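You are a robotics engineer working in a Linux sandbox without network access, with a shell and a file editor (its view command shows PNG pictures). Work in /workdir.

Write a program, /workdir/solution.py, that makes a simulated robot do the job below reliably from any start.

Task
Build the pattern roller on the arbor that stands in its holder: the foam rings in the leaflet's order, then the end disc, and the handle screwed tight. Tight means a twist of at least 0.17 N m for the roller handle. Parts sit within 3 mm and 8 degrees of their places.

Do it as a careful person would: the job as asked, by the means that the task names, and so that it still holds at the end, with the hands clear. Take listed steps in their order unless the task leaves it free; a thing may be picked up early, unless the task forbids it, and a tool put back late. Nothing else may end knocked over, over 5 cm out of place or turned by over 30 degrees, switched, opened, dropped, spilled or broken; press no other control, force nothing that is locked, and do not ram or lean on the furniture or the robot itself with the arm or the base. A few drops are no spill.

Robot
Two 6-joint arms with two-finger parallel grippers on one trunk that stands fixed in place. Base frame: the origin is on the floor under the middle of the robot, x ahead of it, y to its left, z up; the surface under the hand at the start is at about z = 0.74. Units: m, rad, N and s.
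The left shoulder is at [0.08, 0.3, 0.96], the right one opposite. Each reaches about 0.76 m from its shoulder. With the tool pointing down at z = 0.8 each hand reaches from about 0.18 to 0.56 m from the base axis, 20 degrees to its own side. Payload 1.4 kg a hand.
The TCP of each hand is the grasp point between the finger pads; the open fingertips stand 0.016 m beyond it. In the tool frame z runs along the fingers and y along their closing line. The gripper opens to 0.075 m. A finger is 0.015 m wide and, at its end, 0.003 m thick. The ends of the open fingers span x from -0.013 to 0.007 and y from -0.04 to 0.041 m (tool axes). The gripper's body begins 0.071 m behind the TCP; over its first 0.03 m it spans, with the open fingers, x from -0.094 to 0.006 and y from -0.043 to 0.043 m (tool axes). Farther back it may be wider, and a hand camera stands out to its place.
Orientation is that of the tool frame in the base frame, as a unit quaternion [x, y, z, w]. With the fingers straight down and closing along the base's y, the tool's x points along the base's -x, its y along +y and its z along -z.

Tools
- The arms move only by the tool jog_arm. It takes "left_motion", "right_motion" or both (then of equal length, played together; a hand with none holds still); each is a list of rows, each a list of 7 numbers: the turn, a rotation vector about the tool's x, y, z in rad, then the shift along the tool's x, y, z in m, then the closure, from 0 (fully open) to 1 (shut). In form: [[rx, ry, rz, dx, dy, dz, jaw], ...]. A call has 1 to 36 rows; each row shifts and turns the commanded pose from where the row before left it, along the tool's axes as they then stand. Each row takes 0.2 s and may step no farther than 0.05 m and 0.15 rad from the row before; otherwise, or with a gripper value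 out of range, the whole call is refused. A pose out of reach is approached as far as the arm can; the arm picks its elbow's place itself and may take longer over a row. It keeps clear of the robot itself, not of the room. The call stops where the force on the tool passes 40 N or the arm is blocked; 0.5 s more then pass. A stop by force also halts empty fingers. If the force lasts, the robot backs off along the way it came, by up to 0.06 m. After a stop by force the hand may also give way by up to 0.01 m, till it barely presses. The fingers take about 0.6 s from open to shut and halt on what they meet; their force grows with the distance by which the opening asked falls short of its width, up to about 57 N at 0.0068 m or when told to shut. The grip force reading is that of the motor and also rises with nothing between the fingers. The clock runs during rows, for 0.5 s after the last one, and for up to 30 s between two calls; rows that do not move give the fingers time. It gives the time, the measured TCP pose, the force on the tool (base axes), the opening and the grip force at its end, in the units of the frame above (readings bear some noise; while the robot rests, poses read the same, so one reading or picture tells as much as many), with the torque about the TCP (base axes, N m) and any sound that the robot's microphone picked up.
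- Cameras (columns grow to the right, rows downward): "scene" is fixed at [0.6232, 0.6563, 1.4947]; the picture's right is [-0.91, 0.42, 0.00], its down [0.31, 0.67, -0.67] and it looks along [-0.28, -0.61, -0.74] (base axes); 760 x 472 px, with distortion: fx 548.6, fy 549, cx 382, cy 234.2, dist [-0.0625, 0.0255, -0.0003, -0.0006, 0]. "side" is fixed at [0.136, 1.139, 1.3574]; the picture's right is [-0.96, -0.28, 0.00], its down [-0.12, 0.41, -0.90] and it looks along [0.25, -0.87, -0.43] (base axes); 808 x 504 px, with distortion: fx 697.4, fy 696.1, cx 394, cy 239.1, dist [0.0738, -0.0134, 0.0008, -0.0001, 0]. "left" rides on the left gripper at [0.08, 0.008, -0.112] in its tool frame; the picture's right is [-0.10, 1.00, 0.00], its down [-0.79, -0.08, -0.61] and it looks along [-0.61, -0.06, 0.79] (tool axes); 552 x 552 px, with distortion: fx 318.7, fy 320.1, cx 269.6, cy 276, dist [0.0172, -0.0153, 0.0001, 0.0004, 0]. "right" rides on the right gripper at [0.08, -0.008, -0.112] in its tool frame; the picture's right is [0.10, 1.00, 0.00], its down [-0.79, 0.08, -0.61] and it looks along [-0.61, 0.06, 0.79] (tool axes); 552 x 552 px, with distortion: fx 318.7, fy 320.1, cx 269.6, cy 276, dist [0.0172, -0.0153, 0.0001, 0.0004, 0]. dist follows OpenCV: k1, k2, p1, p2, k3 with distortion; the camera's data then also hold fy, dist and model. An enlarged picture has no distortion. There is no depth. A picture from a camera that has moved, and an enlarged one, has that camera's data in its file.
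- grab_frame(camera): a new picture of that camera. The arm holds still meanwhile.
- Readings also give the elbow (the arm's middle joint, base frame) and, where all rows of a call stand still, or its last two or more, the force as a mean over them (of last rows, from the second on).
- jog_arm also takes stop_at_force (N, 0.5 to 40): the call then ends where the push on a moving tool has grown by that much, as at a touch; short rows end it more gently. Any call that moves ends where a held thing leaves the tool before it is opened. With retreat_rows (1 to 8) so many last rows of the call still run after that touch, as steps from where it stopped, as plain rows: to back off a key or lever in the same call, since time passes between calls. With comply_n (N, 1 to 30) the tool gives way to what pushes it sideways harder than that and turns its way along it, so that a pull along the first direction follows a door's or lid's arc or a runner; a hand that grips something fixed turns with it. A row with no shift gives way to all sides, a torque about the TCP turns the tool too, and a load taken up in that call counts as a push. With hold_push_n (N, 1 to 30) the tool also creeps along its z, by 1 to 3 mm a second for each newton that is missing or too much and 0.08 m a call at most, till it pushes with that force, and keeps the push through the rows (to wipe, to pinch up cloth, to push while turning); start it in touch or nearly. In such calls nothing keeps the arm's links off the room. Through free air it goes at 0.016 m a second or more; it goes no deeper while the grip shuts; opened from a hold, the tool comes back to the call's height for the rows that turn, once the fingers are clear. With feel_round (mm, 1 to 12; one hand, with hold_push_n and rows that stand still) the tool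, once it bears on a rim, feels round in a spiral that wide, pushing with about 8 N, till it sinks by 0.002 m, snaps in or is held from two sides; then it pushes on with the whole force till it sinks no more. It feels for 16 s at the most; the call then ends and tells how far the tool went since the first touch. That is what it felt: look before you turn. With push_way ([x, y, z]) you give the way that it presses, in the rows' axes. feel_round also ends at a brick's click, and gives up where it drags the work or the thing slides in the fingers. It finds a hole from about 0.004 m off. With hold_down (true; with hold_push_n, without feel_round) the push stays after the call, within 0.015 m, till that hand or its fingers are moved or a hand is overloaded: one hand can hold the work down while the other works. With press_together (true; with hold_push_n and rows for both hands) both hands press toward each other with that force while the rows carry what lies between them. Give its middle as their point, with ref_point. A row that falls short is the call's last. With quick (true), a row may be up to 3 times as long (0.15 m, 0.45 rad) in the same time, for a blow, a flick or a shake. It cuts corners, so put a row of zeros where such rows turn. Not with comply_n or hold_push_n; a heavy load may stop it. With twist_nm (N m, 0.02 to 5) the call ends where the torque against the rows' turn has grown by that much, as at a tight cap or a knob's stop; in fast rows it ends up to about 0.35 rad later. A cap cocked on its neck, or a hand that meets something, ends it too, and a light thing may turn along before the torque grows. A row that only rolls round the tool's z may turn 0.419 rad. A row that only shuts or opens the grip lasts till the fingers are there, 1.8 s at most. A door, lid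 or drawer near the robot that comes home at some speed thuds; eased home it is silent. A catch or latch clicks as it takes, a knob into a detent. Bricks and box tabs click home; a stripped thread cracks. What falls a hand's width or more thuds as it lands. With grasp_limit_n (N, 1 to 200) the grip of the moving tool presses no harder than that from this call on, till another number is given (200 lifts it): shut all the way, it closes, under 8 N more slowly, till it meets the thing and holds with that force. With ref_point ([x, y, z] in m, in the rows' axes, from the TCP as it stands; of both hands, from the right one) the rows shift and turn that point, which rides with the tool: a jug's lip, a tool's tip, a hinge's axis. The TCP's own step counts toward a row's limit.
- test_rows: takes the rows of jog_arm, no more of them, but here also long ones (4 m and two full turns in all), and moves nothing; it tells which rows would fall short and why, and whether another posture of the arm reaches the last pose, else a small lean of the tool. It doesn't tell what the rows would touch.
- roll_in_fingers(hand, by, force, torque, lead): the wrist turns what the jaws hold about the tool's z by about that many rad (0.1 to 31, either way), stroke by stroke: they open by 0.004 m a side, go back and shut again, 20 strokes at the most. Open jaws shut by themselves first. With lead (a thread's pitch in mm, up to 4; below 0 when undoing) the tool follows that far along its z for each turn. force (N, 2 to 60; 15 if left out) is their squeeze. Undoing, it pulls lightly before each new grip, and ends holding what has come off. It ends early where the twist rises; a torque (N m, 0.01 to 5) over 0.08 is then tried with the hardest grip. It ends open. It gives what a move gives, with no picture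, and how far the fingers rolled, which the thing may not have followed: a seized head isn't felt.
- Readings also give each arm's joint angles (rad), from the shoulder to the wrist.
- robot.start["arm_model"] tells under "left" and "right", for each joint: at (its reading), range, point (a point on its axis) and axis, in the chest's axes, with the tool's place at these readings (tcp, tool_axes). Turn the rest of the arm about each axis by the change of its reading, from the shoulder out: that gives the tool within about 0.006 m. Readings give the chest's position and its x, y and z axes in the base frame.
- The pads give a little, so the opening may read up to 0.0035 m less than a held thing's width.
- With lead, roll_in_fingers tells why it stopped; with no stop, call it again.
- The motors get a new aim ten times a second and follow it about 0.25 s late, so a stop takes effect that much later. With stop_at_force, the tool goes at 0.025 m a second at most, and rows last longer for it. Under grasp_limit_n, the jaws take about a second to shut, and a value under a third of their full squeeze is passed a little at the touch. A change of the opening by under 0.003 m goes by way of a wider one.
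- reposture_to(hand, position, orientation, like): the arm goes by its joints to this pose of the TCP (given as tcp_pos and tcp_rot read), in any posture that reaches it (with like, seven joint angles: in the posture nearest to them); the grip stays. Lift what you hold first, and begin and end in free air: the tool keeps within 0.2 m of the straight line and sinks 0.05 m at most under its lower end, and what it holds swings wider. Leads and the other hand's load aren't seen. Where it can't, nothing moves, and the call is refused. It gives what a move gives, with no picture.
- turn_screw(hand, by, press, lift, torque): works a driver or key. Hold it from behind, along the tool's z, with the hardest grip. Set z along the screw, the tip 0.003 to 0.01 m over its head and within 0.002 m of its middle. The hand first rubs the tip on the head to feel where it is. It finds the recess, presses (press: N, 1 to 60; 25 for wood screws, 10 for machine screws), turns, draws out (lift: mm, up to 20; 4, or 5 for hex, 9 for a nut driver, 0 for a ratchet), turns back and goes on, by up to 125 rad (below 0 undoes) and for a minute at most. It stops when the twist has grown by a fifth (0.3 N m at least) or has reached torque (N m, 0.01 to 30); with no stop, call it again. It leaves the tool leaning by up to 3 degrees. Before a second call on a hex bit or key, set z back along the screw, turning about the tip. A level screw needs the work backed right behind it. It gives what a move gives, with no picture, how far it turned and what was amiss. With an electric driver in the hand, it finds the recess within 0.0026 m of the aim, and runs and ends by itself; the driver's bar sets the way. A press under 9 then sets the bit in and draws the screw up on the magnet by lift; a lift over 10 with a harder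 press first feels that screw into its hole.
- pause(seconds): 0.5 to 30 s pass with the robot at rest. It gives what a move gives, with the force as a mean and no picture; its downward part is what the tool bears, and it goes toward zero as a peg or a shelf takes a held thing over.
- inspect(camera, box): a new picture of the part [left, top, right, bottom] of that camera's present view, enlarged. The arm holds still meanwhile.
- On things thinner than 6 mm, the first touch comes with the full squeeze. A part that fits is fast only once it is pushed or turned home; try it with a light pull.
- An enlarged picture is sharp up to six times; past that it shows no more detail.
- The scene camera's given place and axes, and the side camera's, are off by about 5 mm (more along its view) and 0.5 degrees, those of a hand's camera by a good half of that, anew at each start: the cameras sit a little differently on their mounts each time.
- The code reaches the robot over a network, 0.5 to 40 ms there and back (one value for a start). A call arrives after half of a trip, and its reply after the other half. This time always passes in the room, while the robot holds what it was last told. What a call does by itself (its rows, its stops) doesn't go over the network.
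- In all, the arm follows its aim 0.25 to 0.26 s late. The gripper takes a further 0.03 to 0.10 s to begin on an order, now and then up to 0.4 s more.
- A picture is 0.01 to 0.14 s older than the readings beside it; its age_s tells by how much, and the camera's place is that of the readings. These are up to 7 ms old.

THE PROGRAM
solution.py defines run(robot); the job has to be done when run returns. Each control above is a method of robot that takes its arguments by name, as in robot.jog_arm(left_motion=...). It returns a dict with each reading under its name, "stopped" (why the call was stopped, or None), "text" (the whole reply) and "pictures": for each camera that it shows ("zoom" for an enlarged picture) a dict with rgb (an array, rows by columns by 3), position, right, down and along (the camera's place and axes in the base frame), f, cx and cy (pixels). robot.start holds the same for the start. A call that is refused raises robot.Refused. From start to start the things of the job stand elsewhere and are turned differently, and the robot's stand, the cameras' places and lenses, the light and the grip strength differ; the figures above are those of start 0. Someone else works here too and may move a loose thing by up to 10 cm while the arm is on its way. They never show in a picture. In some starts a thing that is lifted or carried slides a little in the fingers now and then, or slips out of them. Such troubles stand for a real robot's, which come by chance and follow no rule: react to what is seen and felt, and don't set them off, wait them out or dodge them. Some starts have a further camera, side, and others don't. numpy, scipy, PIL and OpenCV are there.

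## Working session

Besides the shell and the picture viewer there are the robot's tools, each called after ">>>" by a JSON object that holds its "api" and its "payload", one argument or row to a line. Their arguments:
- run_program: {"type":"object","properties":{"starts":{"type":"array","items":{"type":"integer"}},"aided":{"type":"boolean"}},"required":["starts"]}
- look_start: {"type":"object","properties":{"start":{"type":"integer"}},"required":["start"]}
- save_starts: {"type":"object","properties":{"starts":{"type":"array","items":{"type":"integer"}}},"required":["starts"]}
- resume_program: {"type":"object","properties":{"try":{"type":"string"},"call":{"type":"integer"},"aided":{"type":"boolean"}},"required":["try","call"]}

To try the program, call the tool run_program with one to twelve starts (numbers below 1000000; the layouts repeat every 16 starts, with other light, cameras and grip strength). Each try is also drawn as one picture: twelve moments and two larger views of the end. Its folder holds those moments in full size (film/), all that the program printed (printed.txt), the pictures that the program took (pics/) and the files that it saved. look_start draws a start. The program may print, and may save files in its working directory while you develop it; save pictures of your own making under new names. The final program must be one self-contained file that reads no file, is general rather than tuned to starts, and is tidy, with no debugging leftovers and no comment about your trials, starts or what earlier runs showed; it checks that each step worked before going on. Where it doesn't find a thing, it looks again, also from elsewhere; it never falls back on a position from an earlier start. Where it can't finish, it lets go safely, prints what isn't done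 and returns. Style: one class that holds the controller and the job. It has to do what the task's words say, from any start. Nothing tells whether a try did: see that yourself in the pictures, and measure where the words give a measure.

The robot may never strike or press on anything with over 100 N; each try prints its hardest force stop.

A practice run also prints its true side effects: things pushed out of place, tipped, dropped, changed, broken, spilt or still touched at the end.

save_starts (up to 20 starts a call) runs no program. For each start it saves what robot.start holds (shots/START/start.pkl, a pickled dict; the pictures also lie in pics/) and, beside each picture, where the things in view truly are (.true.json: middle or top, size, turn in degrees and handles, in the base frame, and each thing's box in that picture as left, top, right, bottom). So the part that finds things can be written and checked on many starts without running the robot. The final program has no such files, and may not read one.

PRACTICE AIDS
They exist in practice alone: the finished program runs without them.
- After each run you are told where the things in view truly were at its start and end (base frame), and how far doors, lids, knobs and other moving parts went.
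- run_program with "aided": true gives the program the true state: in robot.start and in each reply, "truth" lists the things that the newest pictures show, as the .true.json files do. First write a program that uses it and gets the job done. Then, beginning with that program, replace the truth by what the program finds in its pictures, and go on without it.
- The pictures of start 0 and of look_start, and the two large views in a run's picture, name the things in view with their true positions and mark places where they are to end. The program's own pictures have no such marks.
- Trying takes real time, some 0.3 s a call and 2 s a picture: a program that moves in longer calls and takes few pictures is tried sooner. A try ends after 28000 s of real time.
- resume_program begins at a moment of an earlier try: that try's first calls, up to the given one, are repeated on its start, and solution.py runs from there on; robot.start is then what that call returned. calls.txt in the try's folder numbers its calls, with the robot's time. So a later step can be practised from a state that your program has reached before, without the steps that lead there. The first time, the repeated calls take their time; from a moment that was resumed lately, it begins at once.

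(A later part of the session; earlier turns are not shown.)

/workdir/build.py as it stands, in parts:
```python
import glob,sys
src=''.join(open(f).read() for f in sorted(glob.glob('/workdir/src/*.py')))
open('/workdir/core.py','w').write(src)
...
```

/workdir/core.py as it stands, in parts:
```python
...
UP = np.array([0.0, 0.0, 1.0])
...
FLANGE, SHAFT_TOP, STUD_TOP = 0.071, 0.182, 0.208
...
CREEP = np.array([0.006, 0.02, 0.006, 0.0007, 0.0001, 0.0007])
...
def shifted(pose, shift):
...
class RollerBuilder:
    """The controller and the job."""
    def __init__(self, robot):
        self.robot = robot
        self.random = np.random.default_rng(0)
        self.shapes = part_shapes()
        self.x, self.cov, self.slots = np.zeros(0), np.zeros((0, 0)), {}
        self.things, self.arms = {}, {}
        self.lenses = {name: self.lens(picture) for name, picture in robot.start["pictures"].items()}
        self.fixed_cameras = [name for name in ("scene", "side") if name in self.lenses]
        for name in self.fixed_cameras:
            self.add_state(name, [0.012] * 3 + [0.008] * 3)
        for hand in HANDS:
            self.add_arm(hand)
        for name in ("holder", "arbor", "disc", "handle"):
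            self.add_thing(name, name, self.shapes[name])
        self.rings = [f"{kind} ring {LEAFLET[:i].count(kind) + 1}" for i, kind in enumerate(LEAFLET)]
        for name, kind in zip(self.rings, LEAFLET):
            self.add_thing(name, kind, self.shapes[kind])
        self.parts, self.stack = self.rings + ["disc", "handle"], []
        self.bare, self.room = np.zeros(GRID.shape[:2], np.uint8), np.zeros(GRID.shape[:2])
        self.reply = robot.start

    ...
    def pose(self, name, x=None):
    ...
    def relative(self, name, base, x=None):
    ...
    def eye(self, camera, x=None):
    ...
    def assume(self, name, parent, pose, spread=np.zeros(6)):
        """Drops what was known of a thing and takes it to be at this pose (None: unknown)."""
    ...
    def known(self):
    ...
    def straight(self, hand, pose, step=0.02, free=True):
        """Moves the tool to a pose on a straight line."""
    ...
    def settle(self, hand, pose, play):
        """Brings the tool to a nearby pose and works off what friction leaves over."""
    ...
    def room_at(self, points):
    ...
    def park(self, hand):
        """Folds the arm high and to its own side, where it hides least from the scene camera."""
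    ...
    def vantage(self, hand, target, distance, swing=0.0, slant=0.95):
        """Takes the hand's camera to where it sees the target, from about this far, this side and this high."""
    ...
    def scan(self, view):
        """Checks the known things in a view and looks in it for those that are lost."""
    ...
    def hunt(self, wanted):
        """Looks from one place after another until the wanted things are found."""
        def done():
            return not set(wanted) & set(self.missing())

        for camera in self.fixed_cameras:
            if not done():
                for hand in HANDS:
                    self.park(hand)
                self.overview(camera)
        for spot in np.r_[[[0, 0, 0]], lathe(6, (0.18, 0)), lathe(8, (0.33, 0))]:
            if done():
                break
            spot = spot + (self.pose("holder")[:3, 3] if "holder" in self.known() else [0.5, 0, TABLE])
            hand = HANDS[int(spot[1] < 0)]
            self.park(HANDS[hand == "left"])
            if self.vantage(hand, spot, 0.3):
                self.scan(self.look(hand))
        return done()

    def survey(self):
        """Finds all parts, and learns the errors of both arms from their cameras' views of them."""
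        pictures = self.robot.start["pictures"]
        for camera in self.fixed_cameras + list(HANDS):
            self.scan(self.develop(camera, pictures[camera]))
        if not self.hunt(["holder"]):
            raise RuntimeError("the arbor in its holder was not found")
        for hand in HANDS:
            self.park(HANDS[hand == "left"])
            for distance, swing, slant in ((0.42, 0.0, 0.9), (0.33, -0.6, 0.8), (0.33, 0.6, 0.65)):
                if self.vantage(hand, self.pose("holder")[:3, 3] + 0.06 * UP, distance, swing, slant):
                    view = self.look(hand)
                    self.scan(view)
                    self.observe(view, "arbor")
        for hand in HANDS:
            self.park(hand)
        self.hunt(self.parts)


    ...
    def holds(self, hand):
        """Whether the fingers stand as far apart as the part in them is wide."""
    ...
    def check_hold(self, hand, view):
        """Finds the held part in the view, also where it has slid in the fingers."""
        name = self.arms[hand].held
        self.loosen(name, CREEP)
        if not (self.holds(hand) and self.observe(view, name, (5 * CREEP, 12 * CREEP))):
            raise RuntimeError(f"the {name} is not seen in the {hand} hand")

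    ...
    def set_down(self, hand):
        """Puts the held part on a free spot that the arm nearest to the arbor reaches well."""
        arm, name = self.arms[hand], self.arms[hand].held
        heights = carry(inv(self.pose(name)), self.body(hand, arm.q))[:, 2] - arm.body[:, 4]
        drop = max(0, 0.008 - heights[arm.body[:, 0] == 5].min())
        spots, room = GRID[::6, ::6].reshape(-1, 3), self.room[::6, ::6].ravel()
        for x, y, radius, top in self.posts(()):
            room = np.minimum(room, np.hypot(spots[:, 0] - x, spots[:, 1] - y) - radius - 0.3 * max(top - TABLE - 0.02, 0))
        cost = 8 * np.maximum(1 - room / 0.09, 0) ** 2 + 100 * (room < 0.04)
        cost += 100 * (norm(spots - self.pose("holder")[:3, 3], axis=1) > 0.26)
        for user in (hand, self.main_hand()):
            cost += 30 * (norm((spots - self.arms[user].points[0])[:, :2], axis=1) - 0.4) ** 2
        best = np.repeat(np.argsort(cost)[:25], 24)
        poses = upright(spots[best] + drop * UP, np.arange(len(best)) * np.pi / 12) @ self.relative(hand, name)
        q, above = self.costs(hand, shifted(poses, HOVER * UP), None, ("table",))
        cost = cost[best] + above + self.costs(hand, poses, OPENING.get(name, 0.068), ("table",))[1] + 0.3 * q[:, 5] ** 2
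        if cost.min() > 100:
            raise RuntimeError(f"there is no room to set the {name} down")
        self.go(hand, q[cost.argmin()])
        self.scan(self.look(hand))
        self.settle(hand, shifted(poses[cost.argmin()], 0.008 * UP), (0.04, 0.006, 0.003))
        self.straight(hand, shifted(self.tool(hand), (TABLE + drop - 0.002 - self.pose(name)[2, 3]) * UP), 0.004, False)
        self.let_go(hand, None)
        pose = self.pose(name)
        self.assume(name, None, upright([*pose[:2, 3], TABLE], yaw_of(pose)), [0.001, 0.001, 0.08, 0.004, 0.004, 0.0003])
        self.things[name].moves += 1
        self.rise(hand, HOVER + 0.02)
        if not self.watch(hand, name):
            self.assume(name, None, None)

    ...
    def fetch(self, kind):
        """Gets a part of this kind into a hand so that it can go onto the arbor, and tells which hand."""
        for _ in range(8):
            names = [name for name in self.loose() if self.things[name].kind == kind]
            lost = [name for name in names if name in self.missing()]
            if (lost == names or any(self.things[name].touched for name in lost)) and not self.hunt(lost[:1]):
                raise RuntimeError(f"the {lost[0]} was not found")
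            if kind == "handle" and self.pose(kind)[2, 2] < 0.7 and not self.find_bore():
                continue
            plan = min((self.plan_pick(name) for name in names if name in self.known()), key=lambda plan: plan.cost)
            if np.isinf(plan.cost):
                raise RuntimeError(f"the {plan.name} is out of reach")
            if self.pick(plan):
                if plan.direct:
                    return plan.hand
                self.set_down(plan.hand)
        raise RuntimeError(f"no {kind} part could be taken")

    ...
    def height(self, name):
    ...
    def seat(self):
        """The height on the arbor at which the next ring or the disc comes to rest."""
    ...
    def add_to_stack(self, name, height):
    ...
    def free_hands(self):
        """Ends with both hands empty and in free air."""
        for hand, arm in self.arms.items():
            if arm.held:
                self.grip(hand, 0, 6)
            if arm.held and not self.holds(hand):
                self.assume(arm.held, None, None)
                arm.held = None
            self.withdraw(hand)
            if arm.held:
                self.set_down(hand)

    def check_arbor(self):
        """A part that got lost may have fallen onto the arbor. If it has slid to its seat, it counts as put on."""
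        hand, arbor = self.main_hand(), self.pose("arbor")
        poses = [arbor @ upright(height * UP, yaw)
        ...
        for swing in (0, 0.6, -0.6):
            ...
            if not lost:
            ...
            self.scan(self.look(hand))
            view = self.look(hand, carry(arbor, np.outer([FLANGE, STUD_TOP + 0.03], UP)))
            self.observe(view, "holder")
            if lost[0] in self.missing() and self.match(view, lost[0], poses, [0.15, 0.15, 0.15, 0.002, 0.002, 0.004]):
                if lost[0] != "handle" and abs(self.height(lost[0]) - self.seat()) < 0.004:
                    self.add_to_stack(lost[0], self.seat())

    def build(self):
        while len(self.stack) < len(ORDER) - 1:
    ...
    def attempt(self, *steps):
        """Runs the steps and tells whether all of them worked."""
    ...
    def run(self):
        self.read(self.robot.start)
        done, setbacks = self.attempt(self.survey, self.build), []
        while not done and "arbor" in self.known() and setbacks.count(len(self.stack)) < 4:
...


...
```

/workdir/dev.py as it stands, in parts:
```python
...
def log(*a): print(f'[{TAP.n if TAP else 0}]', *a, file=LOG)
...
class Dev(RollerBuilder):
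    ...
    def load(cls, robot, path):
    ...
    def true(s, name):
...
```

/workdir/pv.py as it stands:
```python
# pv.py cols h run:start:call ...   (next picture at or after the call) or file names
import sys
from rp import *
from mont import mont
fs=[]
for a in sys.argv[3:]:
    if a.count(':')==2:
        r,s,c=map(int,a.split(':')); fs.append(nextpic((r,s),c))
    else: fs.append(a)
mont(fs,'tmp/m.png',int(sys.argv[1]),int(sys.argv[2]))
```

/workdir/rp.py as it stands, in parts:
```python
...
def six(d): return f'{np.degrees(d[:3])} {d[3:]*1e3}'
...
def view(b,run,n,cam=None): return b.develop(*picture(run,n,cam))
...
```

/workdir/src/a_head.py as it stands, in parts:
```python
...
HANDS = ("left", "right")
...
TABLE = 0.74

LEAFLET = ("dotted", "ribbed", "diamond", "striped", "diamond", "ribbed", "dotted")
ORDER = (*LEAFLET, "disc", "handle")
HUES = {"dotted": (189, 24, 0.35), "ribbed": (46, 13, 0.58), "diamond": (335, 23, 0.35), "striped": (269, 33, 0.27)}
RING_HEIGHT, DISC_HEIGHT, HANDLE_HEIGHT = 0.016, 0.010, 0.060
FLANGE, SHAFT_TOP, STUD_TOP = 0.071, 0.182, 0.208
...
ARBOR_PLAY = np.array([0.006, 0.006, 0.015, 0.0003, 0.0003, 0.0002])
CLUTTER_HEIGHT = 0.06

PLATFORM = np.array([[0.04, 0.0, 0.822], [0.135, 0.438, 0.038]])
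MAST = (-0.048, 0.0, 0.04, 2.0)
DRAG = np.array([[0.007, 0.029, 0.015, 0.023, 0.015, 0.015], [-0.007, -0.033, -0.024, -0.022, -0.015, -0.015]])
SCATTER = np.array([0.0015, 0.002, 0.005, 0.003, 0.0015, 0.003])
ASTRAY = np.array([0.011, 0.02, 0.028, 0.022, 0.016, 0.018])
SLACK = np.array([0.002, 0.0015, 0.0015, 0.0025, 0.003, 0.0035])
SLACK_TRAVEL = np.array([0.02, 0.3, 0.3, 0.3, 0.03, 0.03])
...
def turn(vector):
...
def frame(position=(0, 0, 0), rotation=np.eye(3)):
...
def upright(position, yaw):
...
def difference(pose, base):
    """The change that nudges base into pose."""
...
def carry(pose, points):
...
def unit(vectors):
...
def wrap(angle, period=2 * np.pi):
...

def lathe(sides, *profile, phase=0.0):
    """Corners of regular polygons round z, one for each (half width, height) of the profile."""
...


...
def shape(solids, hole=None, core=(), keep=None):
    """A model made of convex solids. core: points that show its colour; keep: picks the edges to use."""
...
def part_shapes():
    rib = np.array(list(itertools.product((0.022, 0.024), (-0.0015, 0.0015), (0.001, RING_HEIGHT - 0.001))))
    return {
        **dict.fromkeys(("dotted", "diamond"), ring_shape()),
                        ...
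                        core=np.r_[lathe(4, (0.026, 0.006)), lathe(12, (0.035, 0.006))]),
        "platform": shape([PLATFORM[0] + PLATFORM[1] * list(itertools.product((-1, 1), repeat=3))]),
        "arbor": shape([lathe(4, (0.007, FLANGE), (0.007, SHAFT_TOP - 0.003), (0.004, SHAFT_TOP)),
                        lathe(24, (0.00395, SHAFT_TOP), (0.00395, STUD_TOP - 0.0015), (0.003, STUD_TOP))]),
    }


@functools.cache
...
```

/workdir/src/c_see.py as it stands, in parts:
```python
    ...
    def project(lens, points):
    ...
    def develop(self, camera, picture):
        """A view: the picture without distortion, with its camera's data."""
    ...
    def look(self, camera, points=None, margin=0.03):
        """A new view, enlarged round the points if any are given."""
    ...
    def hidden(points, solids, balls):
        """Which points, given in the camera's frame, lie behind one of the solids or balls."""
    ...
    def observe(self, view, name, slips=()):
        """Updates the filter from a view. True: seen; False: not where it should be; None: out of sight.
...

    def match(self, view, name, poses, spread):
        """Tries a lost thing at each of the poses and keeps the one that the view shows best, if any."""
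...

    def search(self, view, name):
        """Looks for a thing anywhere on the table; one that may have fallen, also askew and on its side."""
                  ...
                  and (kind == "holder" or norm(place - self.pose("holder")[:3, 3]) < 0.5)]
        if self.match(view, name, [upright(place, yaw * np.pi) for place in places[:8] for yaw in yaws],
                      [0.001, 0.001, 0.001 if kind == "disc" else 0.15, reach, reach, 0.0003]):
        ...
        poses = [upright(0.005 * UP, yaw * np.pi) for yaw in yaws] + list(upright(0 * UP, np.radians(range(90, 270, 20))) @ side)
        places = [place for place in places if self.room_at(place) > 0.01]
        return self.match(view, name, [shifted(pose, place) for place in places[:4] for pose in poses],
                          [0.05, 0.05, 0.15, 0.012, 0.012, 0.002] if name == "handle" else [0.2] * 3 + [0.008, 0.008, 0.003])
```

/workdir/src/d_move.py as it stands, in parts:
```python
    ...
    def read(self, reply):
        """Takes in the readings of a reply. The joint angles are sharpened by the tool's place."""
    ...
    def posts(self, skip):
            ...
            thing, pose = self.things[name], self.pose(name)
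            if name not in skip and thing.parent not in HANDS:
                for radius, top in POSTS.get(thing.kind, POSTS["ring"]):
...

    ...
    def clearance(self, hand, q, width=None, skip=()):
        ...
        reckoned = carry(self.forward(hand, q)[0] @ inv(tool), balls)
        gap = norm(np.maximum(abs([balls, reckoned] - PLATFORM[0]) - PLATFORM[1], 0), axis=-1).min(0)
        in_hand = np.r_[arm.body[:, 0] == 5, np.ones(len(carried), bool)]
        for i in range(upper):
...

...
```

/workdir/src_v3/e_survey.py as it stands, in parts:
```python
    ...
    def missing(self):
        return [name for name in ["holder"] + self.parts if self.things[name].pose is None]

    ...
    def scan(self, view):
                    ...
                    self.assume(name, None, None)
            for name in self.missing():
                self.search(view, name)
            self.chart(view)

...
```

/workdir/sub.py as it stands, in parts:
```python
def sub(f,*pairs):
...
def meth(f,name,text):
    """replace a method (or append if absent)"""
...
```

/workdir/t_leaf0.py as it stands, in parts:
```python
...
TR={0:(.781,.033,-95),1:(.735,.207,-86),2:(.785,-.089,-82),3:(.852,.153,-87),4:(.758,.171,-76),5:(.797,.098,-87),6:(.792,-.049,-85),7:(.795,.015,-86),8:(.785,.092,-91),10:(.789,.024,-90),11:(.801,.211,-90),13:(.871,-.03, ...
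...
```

View /workdir/tmp/m.png

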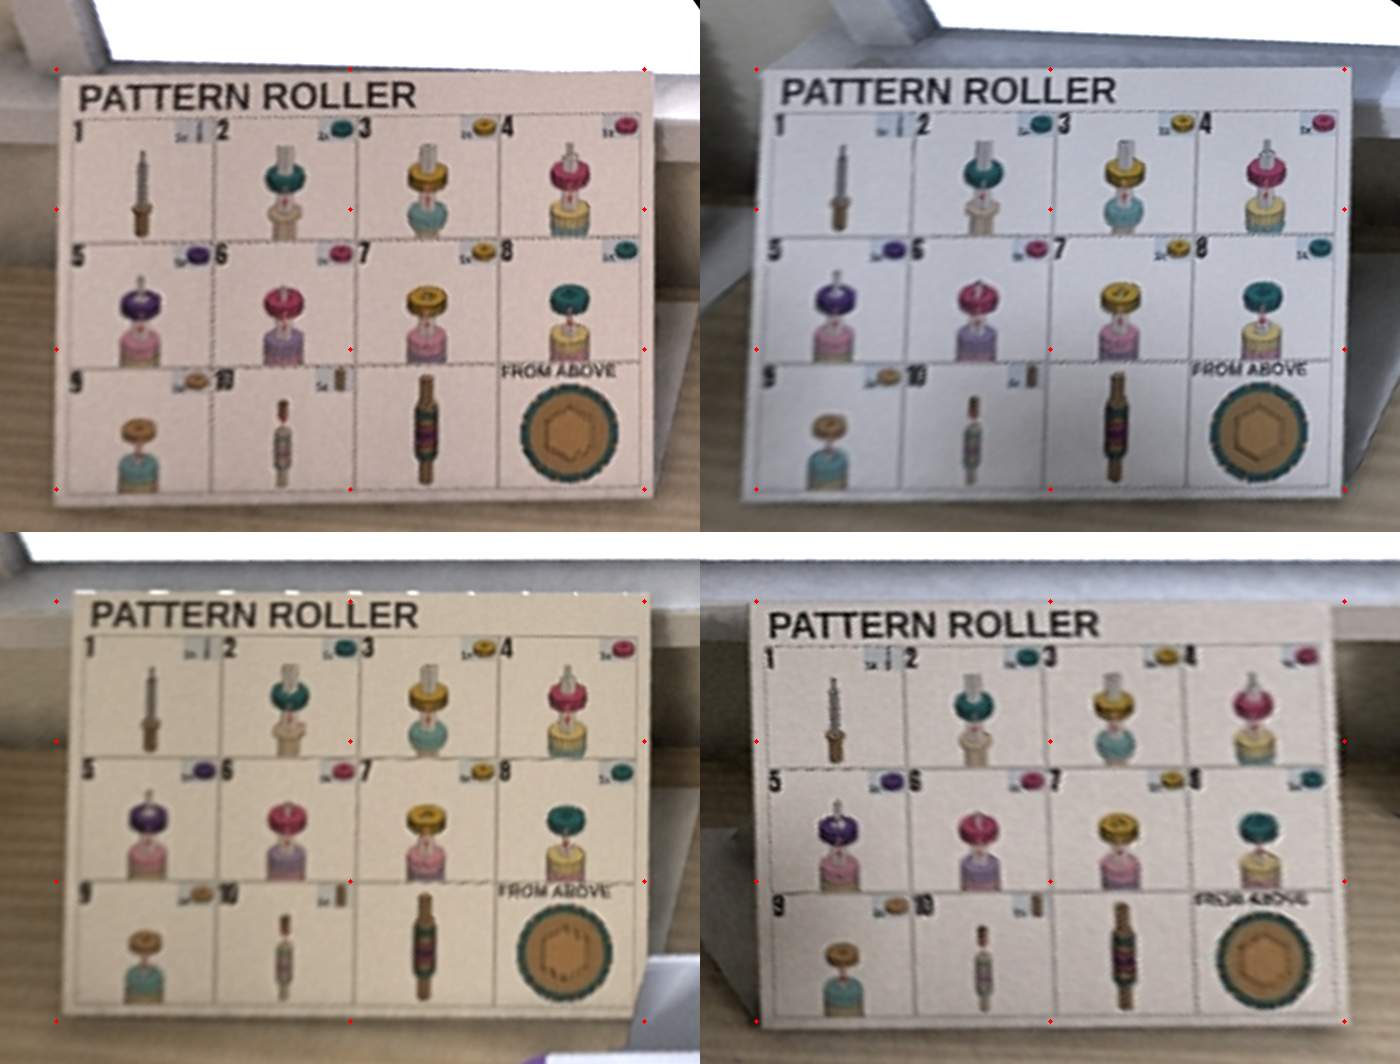

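```bash
cd /workdir && cat > tmp/e1.py <<'EOF'
import sys; sys.path.insert(0,'/workdir')
from sub import *
sub('a_head.py','''LEAFLET = ("dotted", "ribbed", "diamond", "striped", "diamond", "ribbed", "dotted")
ORDER = (*LEAFLET, "disc", "handle")
''','''RINGS = ["diamond", "diamond", "dotted", "dotted", "ribbed", "ribbed", "striped"]
''','''CLUTTER_HEIGHT = 0.06
''','''CLUTTER_HEIGHT = 0.06

LEAFLET = np.array([[0.0, 0.1525, -0.01], [0.21, 0.1525, 0.01]])
LEAFLET_LEAN = np.pi / 3
PANELS = np.array([[0.101 * (step % 4 - 1.5), 0.2305 - 0.0885 * (step // 4), 0] for step in range(1, 8)])
PANEL_INK = np.array([[-0.007, 0, 0], [0.007, 0, 0], [0.04, 0.036, 0]])
PANEL_PAPER = np.array([[-0.024, 0, 0], [0.024, 0, 0], [0.038, 0.016, 0], [-0.022, 0.03, 0]])
''','''        self.rings = [f"{kind} ring {LEAFLET[:i].count(kind) + 1}" for i, kind in enumerate(LEAFLET)]
        for name, kind in zip(self.rings, LEAFLET):
''','''        self.rings = [f"{kind} ring {RINGS[:i].count(kind) + 1}" for i, kind in enumerate(RINGS)]
        for name, kind in zip(self.rings, RINGS):
''','for name in ("holder", "arbor", "disc", "handle"):','for name in ("holder", "arbor", "leaflet", "disc", "handle"):',
'''self.parts, self.stack = self.rings + ["disc", "handle"], []''','''self.parts, self.order, self.stack = self.rings + ["disc", "handle"], [], []''',
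'''        "platform": shape([PLATFORM[0] + PLATFORM[1] * list(itertools.product((-1, 1), repeat=3))]),
''','',
'''(0.003, STUD_TOP))]),
''','''(0.003, STUD_TOP))]),
        "leaflet": shape([corners_of(LEAFLET)]),
        "platform": shape([corners_of(PLATFORM)]),
''','''def lathe(''','''def corners_of(box):
    """A box is its middle and its half sizes."""
    return box[0] + box[1] * np.array(list(itertools.product((-1, 1), repeat=3)))


def distance_to(box, points):
    return norm(np.maximum(abs(points - box[0]) - box[1], 0), axis=-1)


def lathe(''','''    rib = np.array(list(itertools.product((0.022, 0.024), (-0.0015, 0.0015), (0.001, RING_HEIGHT - 0.001))))
''','''    rib = corners_of([[0.023, 0, RING_HEIGHT / 2], [0.001, 0.0015, 0.007]])
''')
sub('c_see.py','''    def match(self, view, name, poses, spread):''','''    def read_leaflet(self, view):
        """Finds the leaflet behind the holder by its seven panels that show a ring, and reads their colours."""
        holder = self.pose("holder")[:3, 3]
        facings = upright(holder, np.arctan2(holder[1], holder[0]) + np.radians(np.arange(-135, -45, 1.5)))
        shifts = np.mgrid[-0.2:0.2:0.004, 0.1:0.36:0.004, -0.012:0.013:0.012].reshape(3, -1).T
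        places = carry(facings, shifts).reshape(-1, 3)
        axes = facings[:, :3, :3] @ turn([LEAFLET_LEAN, 0, 0])
        image = np.log(cv2.GaussianBlur(view.rgb.astype(np.float32), (0, 0), 0.7) + 8)
        left, scores, colours = np.arange(len(places)), 0, np.zeros((len(places), 0, 3))
        for panel in PANELS:
            spots = carry(frame(rotation=axes), panel + np.r_[PANEL_INK, PANEL_PAPER])[left // len(shifts)] + places[left, None]
            pixels = np.clip(self.project(view, carry(inv(self.eye(view.camera)), spots)).round(), 0, view.size - 1).astype(int)
            ink, paper = np.split(image[pixels[..., 1], pixels[..., 0]], [len(PANEL_INK)], 1)
            ink = ink - paper.mean(1, keepdims=True)
            tints = ink - ink.mean(2, keepdims=True)
            score = (tints * unit(tints.mean(1, keepdims=True))).sum(2).min(1) - np.ptp(paper, axis=1).max(1) / 2
            good = (score > 0.1) & (ink.mean((1, 2)) < -0.1)
            left, scores = left[good], (scores + score)[good]
            colours = np.concatenate([colours[good], np.exp(ink[good].mean(1, keepdims=True))], 1)
        self.dbg = len(left), (scores.max() if len(left) else 0)
        if len(left):
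            best = scores.argmax()
            hues = cv2.cvtColor(colours[None, best].astype(np.float32), cv2.COLOR_RGB2HSV)[0, :, 0]
            self.dbg += (hues,)
            kinds = [min(HUES, key=lambda kind: abs(wrap(hue - HUES[kind][0], 360))) for hue in hues]
            if sorted(kinds) == RINGS:
                self.order = kinds + ["disc", "handle"]
                self.assume("leaflet", None, frame(places[left[best]], axes[left[best] // len(shifts)]))

    def match(self, view, name, poses, spread):''')
sub('d_move.py','''            if name not in skip and thing.parent not in HANDS:''','''            if name not in (*skip, "leaflet") and thing.parent not in HANDS:''',
'''        gap = norm(np.maximum(abs([balls, reckoned] - PLATFORM[0]) - PLATFORM[1], 0), axis=-1).min(0)
''','''        gap = distance_to(PLATFORM, [balls, reckoned]).min(0)
        if self.order:
            gap = np.minimum(gap, distance_to(LEAFLET, carry(inv(self.pose("leaflet")), balls)))
''')
sub('e_survey.py','for name in ["holder"] + self.parts if self.things[name].pose is None]','for name in ["holder", "leaflet"] + self.parts if self.things[name].pose is None]',
'''            for name in self.missing():
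                self.search(view, name)
''','''            if not self.order:
                self.read_leaflet(view)
            for name in self.parts:
                if name in self.missing():
                    self.search(view, name)
''')
sub('h_run.py','ORDER','self.order')
EOF
python3 tmp/e1.py && python3 build.py && cat > t_leaf.py <<'EOF'
from t_leaf0 import *
import time
for k in map(int,sys.argv[1:]):
    st=pickle.load(open(f'shots/{k}/start.pkl','rb')); b=RollerBuilder(Record(start=st)); b.read(st)
    t=[t for f in glob.glob(f'shots/{k%16}/pics/*.true.json') for t in json.load(open(f)) if t['name']=='roller arbor'][0]
    b.assume('holder',None,upright([*t['centre'][:2],TABLE],0))
    for c in b.fixed_cameras:
        b.order=[]; t0=time.time(); b.read_leaflet(b.develop(c,st['pictures'][c])); e=''
        if b.order and k%16 in TR:
            x,y,yaw=TR[k%16]; e=six(difference(inv(upright([x,y,TABLE],np.radians(yaw)))@b.pose('leaflet'),frame([0,-.0965,0],turn([LEAFLET_LEAN,0,0]))))
        print(k,c,''.join(o[:2] for o in b.order[:7]),b.dbg[0],'%.2f'%b.dbg[1],*b.dbg[2:],e,'%.1fs'%(time.time()-t0))
EOF
python3 t_leaf.py $(seq 0 19)
```

```text
Traceback (most recent call last):
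  File "/workdir/tmp/e1.py", line 3, in <module>
    sub('a_head.py','''LEAFLET = ("dotted", "ribbed", "diamond", "striped", "diamond", "ribbed", "dotted")
    ~~~^^^^^^^^^^^^^^^^^^^^^^^^^^^^^^^^^^^^^^^^^^^^^^^^^^^^^^^^^^^^^^^^^^^^^^^^^^^^^^^^^^^^^^^^^^^^^^^^^^^
  File "/workdir/sub.py", line 4, in sub
    assert s.count(a)>=1,(f,a); s=s.replace(a,b)
           ^^^^^^^^^^^^^
AssertionError: ('/workdir/src/a_head.py', '        self.rings = [f"{kind} ring {LEAFLET[:i].count(kind) + 1}" for i, kind in enumerate(LEAFLET)]\n        for name, kind in zip(self.rings, LEAFLET):\n')
python3.13: can't open file '/workdir/t_leaf.py': [Errno 2] No such file or directory
```

```bash
cd /workdir && cat >> sub.py <<'EOF'
def suba(*pairs):
    import glob
    S={f:open(f).read() for f in glob.glob('/workdir/src/*.py')}
    for a,b in zip(pairs[::2],pairs[1::2]):
        assert any(a in s for s in S.values()),a
        S={f:s.replace(a,b) for f,s in S.items()}
    for f,s in S.items(): open(f,'w').write(s)
EOF
sed -i "s/^sub('a_head.py',/suba(/" tmp/e1.py && python3 tmp/e1.py && python3 build.py; cat > t_leaf.py <<'EOF'
from t_leaf0 import *
import time
for k in map(int,sys.argv[1:]):
    st=pickle.load(open(f'shots/{k}/start.pkl','rb')); b=RollerBuilder(Record(start=st)); b.read(st)
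    t=[t for f in glob.glob(f'shots/{k%16}/pics/*.true.json') for t in json.load(open(f)) if t['name']=='roller arbor'][0]
    b.assume('holder',None,upright([*t['centre'][:2],TABLE],0))
    for c in b.fixed_cameras:
        b.order=[]; t0=time.time(); b.read_leaflet(b.develop(c,st['pictures'][c])); e=''
        if b.order and k%16 in TR:
            x,y,yaw=TR[k%16]; e=six(difference(inv(upright([x,y,TABLE],np.radians(yaw)))@b.pose('leaflet'),frame([0,-.0965,0],turn([LEAFLET_LEAN,0,0]))))
        print(k,c,''.join(o[:2] for o in b.order[:7]),b.dbg[0],'%.2f'%b.dbg[1],*[np.round(h).astype(int) for h in b.dbg[2:]],e,'%.1fs'%(time.time()-t0))
EOF
python3 t_leaf.py $(seq 0 19)
```

```text
Traceback (most recent call last):
  File "/workdir/t_leaf.py", line 5, in <module>
    t=[t for f in glob.glob(f'shots/{k%16}/pics/*.true.json') for t in json.load(open(f)) if t['name']=='roller arbor'][0]
                                                                                             ~^^^^^^^^
TypeError: string indices must be integers, not 'str'
```

```bash
cd /workdir && sed -i "s/json.load(open(f)) if/json.load(open(f))['things'] if/" t_leaf.py && python3 t_leaf.py $(seq 0 19)
```

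```text
0 scene doridistdirido 6 2.95 [186  43 340 264 339  44 185] [ 0.0 -0.0 -0.7] [  0.2  -1.6 -12.0] 4.1s
0 side doridistdirido 19 3.02 [186  43 338 261 339  43 186] [ 0.0 -0.0  0.8] [10.2 -0.4  0.0] 3.0s
1 scene doridistdirido 5 3.03 [186  43 339 263 339  42 186] [ 0.0 -0.0 -0.9] [-3.3  2.9  0.0] 2.7s
1 side doridistdirido 22 3.52 [185  43 340 262 339  44 186] [ 0.0 -0.0 -0.9] [-3.2  6.9  0.0] 2.9s
2 scene doridistdirido 21 2.96 [188  42 339 273 340  43 186] [-0.0  0.0  1.0] [-25.4  17.0   0.0] 3.7s
2 side doridistdirido 10 2.04 [190  42 339 263 339  43 187] [-0.0  0.0  1.0] [-45.4  20.6 -12.0] 3.7s
3 scene doridistdirido 39 3.48 [186  44 338 261 338  44 187] [-0.0  0.0  1.4] [  7.5 -12.6   0.0] 3.4s
3 side doridistdirido 34 2.69 [186  43 340 262 339  44 185] [ 0.0 -0.0 -1.6] [28.8 29.7  0.0] 3.9s
4 scene doridistdirido 2 1.78 [187  45 338 268 339  43 191] [-0.0 -0.0 -0.2] [ 1.6 -5.8  0.0] 3.1s
4 side doridistdirido 12 3.26 [185  44 338 263 338  45 187] [-0.0  0.0 -1.7] [ 23.6  13.5 -12.0] 3.1s
5 scene doridistdirido 16 3.16 [188  44 338 258 338  44 186] [0.0 0.0 0.2] [  9.5 -14.6  12.0] 3.0s
5 side doridistdirido 29 3.06 [188  44 338 257 338  43 186] [ 0.0 -0.0  1.7] [-25.3  11.9   0.0] 3.3s
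6 scene  0 0.00  3.9s
6 side  0 0.00  3.2s
7 scene doridistdirido 13 2.89 [185  44 339 267 342  44 186] [-0.0  0.0  0.3] [ -3.8   1.6 -12.0] 3.9s
7 side doridistdirido 20 3.24 [186  44 339 262 338  43 186] [ 0.0 -0.0 -1.2] [10.9 14.5  0.0] 3.4s
8 scene  0 0.00  3.0s
8 side doridistdirido 14 3.44 [185  44 339 262 338  44 185] [-0.0  0.0  0.6] [0.9 5.8 0.0] 2.9s
9 scene doridistdirido 1 1.78 [184  42 345 262 342  42 185]  3.1s
9 side doridistdirido 33 3.32 [186  43 339 265 339  44 186]  2.7s
10 scene doridistdirido 21 3.24 [185  43 340 266 340  43 184] [-0.0  0.0  0.3] [ 2.9 -0.1  0.0] 3.0s
10 side doridistdirido 27 3.50 [185  43 340 261 340  43 185] [-0.0  0.0  0.3] [ -9.0 -12.2  12.0] 2.9s
11 scene doridistdirido 17 3.08 [185  44 340 263 339  44 186] [-0.0 -0.0 -0.1] [ 13.4   5.6 -12.0] 2.9s
11 side doridistdirido 51 3.38 [187  44 339 262 339  44 186] [-0.0 -0.0 -0.1] [ 9.4 13.6  0.0] 2.6s
12 scene doridistdirido 18 2.52 [189  44 335 256 336  43 190]  2.7s
12 side doridistdirido 56 3.63 [186  44 338 262 338  45 185]  2.6s
13 scene doridistdirido 19 3.27 [186  44 339 267 340  44 186] [-0.0 -0.0  1.0] [ -4.1   4.3 -12.0] 2.7s
13 side doridistdirido 18 3.20 [185  44 340 262 339  43 186] [-0.0 -0.0  1.0] [ -3.8 -11.7   0.0] 2.5s
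14 scene doridistdirido 29 3.17 [186  44 338 261 339  44 186] [-0.0  0.0 -0.2] [5.3 6.4 0.0] 2.8s
14 side doridistdirido 15 3.00 [186  43 337 261 338  43 186] [-0.0  0.0 -0.2] [5.3 6.4 0.0] 2.7s
15 scene doridistdirido 16 3.18 [183  44 337 270 339  44 188] [-0.0 -0.0  0.6] [-9.5  9.6  0.0] 2.7s
15 side doridistdirido 24 3.77 [186  45 339 262 338  45 187] [-0.0  0.0 -0.9] [  0.6   4.5 -12.0] 2.7s
16 scene doridistdirido 2 2.15 [186  42 339 257 338  42 188] [ 0.0 -0.0  0.8] [  2.3 -12.5   0.0] 2.6s
16 side doridistdirido 20 3.13 [186  43 340 263 339  43 187] [ 0.0 -0.0  0.8] [ 2.2 -0.6  0.0] 2.7s
17 scene doridistdirido 9 3.39 [188  43 340 263 338  44 186] [ 0.0 -0.0 -0.9] [ 12.4 -17.4 -12.0] 2.9s
17 side  0 0.00  2.7s
18 scene doridistdirido 21 3.31 [186  43 339 263 339  44 185] [-0.0  0.0  1.0] [-17.2   9.1   0.0] 2.5s
18 side doridistdirido 7 1.97 [187  43 339 262 340  43 187] [-0.0  0.0 -0.5] [ -3.6 -14.1   0.0] 2.4s
19 scene doridistdirido 21 2.83 [186  44 339 263 339  43 187] [ 0.0  0.0 -0.1] [  1.5 -17.2   0.0] 2.5s
19 side doridistdirido 21 3.21 [186  43 340 264 339  43 187] [ 0.0  0.0 -0.1] [ 29.6   2.7 -12.0] 2.4s
```

```bash
cd /workdir && cat > tmp/e1.py <<'EOF'
import sys; sys.path.insert(0,'/workdir')
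from sub import *
meth('c_see.py','read_leaflet','''
    def read_leaflet(self, view):
        """Finds the leaflet behind the holder by its seven panels that show a ring, and reads their colours."""
        holder = self.pose("holder")[:3, 3]
        facings = upright(holder, np.arctan2(holder[1], holder[0]) + np.radians(np.arange(-135, -45, 1.5)))
        shifts = np.mgrid[-0.2:0.2:0.004, 0.1:0.36:0.004, -0.006:0.007:0.006].reshape(3, -1).T
        places, axes = carry(facings, shifts).reshape(-1, 3), facings[:, :3, :3] @ turn([LEAFLET_LEAN, 0, 0])
        image = np.log(cv2.GaussianBlur(view.rgb.astype(np.float32), (0, 0), 0.6) + 8)
        left, scores, colours = np.arange(len(places)), 0, np.zeros((len(places), 0, 3), np.float32)
        for panel in PANELS:
            spots = carry(frame(rotation=axes), panel + np.r_[PANEL_INK, PANEL_PAPER])[left // len(shifts)]
            pixels = self.project(view, carry(inv(self.eye(view.camera)), spots + places[left, None]))
            columns, rows = np.moveaxis(np.clip(pixels.round(), 0, view.size - 1).astype(int), -1, 0)
            ink, paper = np.split(image[rows, columns], [len(PANEL_INK)], 1)
            ink = ink - paper.mean(1, keepdims=True)
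            tints = ink - ink.mean(2, keepdims=True)
            score = (tints * unit(tints.mean(1, keepdims=True))).sum(2).min(1) - np.ptp(paper, axis=1).max(1) / 2
            good = (score > 0.06) & (ink.mean((1, 2)) < -0.1)
            left, scores = left[good], (scores + score)[good]
            colours = np.concatenate([colours[good], np.exp(ink[good].mean(1, keepdims=True))], 1)
        if not len(left) or scores.max() < 1.5:
            return False
        best = scores.argmax()
        kinds = [min(HUES, key=lambda kind: abs(wrap(hue - HUES[kind][0], 360)))
                 for hue in cv2.cvtColor(colours[None, best], cv2.COLOR_RGB2HSV)[0, :, 0]]
        if sorted(kinds) != RINGS:
            return False
        self.order = kinds + ["disc", "handle"]
        self.assume("leaflet", None, frame(places[left[best]], axes[left[best] // len(shifts)]))
        return True
''')
suba('for name in ["holder", "leaflet"] + self.parts if self.things[name].pose is None]','for name in ["holder"] + self.parts if self.things[name].pose is None]',
'''            if not self.order:
                self.read_leaflet(view)
            for name in self.parts:
                if name in self.missing():
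                    self.search(view, name)
''','''            for name in self.missing():
                self.search(view, name)
''','''    def survey(self):
        """Finds all parts, and learns the errors of both arms from their cameras' views of them."""
''','''    def study_leaflet(self):
        """Reads the leaflet with a fixed camera or else with a hand's, and tells whether that worked."""
        if any(self.read_leaflet(self.look(camera)) for camera in self.fixed_cameras):
            return True
        holder = self.pose("holder")[:3, 3]
        for aside, hand in itertools.product((0, -0.5, 0.5), HANDS):
            self.park(HANDS[hand == "left"])
            target = holder + 0.3 * (turn(aside * UP) @ unit(holder * [1, 1, 0]) + UP)
            if self.vantage(hand, target, 0.45, slant=0.35) and self.read_leaflet(self.look(hand)):
                return True
        return False

    def survey(self):
        """Finds all parts, learns the errors of both arms from their cameras' views, and reads the leaflet."""
''','''            self.park(hand)
        self.hunt(self.parts)''','''            self.park(hand)
        if not self.study_leaflet():
            raise RuntimeError("the leaflet could not be read")
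        for name in self.parts:
            if name in self.known() and self.relative(name, "leaflet")[2, 3] < 0:
                self.assume(name, None, None)
        self.hunt(self.parts)''',
'''        pictures = self.robot.start["pictures"]
        for camera in self.fixed_cameras + list(HANDS):
            self.scan(self.develop(camera, pictures[camera]))
''','''        for camera in self.fixed_cameras + list(HANDS):
            fresh = self.reply is self.robot.start
            self.scan(self.develop(camera, self.reply["pictures"][camera]) if fresh else self.look(camera))
''',
'distance_to(LEAFLET, carry(inv(self.pose("leaflet")), balls)))','distance_to(LEAFLET, carry(inv(self.pose("leaflet")), balls)) + 0.005)',
'''        while len(self.stack) < len(self.order) - 1:''','''        if not self.order:
            self.survey()
        while len(self.stack) < len(self.order) - 1:''','self.attempt(self.survey, self.build), []','self.attempt(self.build), []',
'''[f"putting on the {kind} part" for kind in self.order[len(self.stack):]]''','''[f"putting on the {name}" for name in self.parts if name not in self.stack]''',
'''        places = [place for place in places if self.room_at(place) > 0.01]
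''','''        places = [place for place in places if self.room_at(place) > 0.01]
''',
'''        if self.match(view, name, [upright(place, yaw * np.pi) for place in places[:8] for yaw in yaws],''',
'''        back = inv(self.eye(view.camera))
        if places and self.order:
            drawn = self.hidden(carry(back, np.array(places)), [(back @ self.pose("leaflet"), self.shapes["leaflet"], 0)], np.zeros((0, 4)))
            places = list(itertools.compress(places, ~drawn))
        if self.match(view, name, [upright(place, yaw * np.pi) for place in places[:8] for yaw in yaws],''',
'''        self.settle(hand, shifted(poses[cost.argmin()], 0.008 * UP), (0.04, 0.006, 0.003))
''','''        self.straight(hand, shifted(poses[cost.argmin()], 0.012 * UP), 0.012)
''',
'''            self.scan(self.look(hand))
            view = self.look(hand, carry(arbor, np.outer([FLANGE, STUD_TOP + 0.03], UP)))
            self.observe(view, "holder")
            if lost[0] in self.missing() and self.match(view, lost[0], poses, [0.15, 0.15, 0.15, 0.002, 0.002, 0.004]):
                if lost[0] != "handle" and abs(self.height(lost[0]) - self.seat()) < 0.004:
                    self.add_to_stack(lost[0], self.seat())
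''','''            view = self.look(hand, carry(arbor, np.outer([FLANGE, STUD_TOP + 0.03], UP)))
            self.observe(view, "holder")
            if not self.match(view, lost[0], poses, [0.15, 0.15, 0.15, 0.002, 0.002, 0.004]):
                self.scan(self.look(hand))
            elif lost[0] != "handle" and abs(self.height(lost[0]) - self.seat()) < 0.004:
                self.add_to_stack(lost[0], self.seat())
''','''                raise RuntimeError(f"the {plan.name} is out of reach")
''','''                self.assume(plan.name, None, None)
                raise RuntimeError(f"the {plan.name} is out of reach")
''','(5 * CREEP, 12 * CREEP)','(5 * CREEP, 12 * CREEP, 24 * CREEP)',
'''            if arm.held and not self.holds(hand):
                self.assume(arm.held, None, None)
                arm.held = None
''','''                if self.holds(hand):
                    self.attempt(lambda: self.check_hold(hand, self.look(hand)))
                else:
                    self.assume(arm.held, None, None)
                    arm.held = None
''')
EOF
python3 tmp/e1.py && python3 build.py; ./lg 18 48 242 248 'park'; python3 pv.py 3 450 18:48:245 18:56:267 18:54:242
```

```text
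[242] >> check_arbor
[242] >> vantage left 0.25 0 0.6
[243] travel left 1 err [-0.7 -4.0 -3.7 5.4 -0.2 0.9] [-0.3 0.3 2.2] mv 
[244] obs left left fingers: True m0.89 c1.00 o0.4 s1.00
[244] obs left holder: True m0.71 c0.55 o3.2 s0.30
[244] obs left handle: True m0.69 c0.81 o7.9 s0.74
[244] search left disc False 
[245] obs left holder: True m0.70 c0.01 o12.2 s0.10
[245] >> vantage left 0.25 0.6 0.6
[246] travel left 1 err [ 1.5 -0.6 -0.7 0.7 -2.5 -2.5] [-0.6 -0.7 0.3] mv 
[247] obs left left fingers: True m0.85 c1.00 o0.1 s1.00
[247] obs left holder: True m0.68 c0.01 o1.8 s0.37
[247] obs left handle: True m0.65 c0.83 o5.7 s0.99
[247] search left disc True [726.0 -15.3 758.5]
[248] obs left holder: True m0.67 c0.00 o10.9 s0.13
[248] >> fetch disc
[248] !! fetch the disc is out of reach
[248] >> free_hands
```

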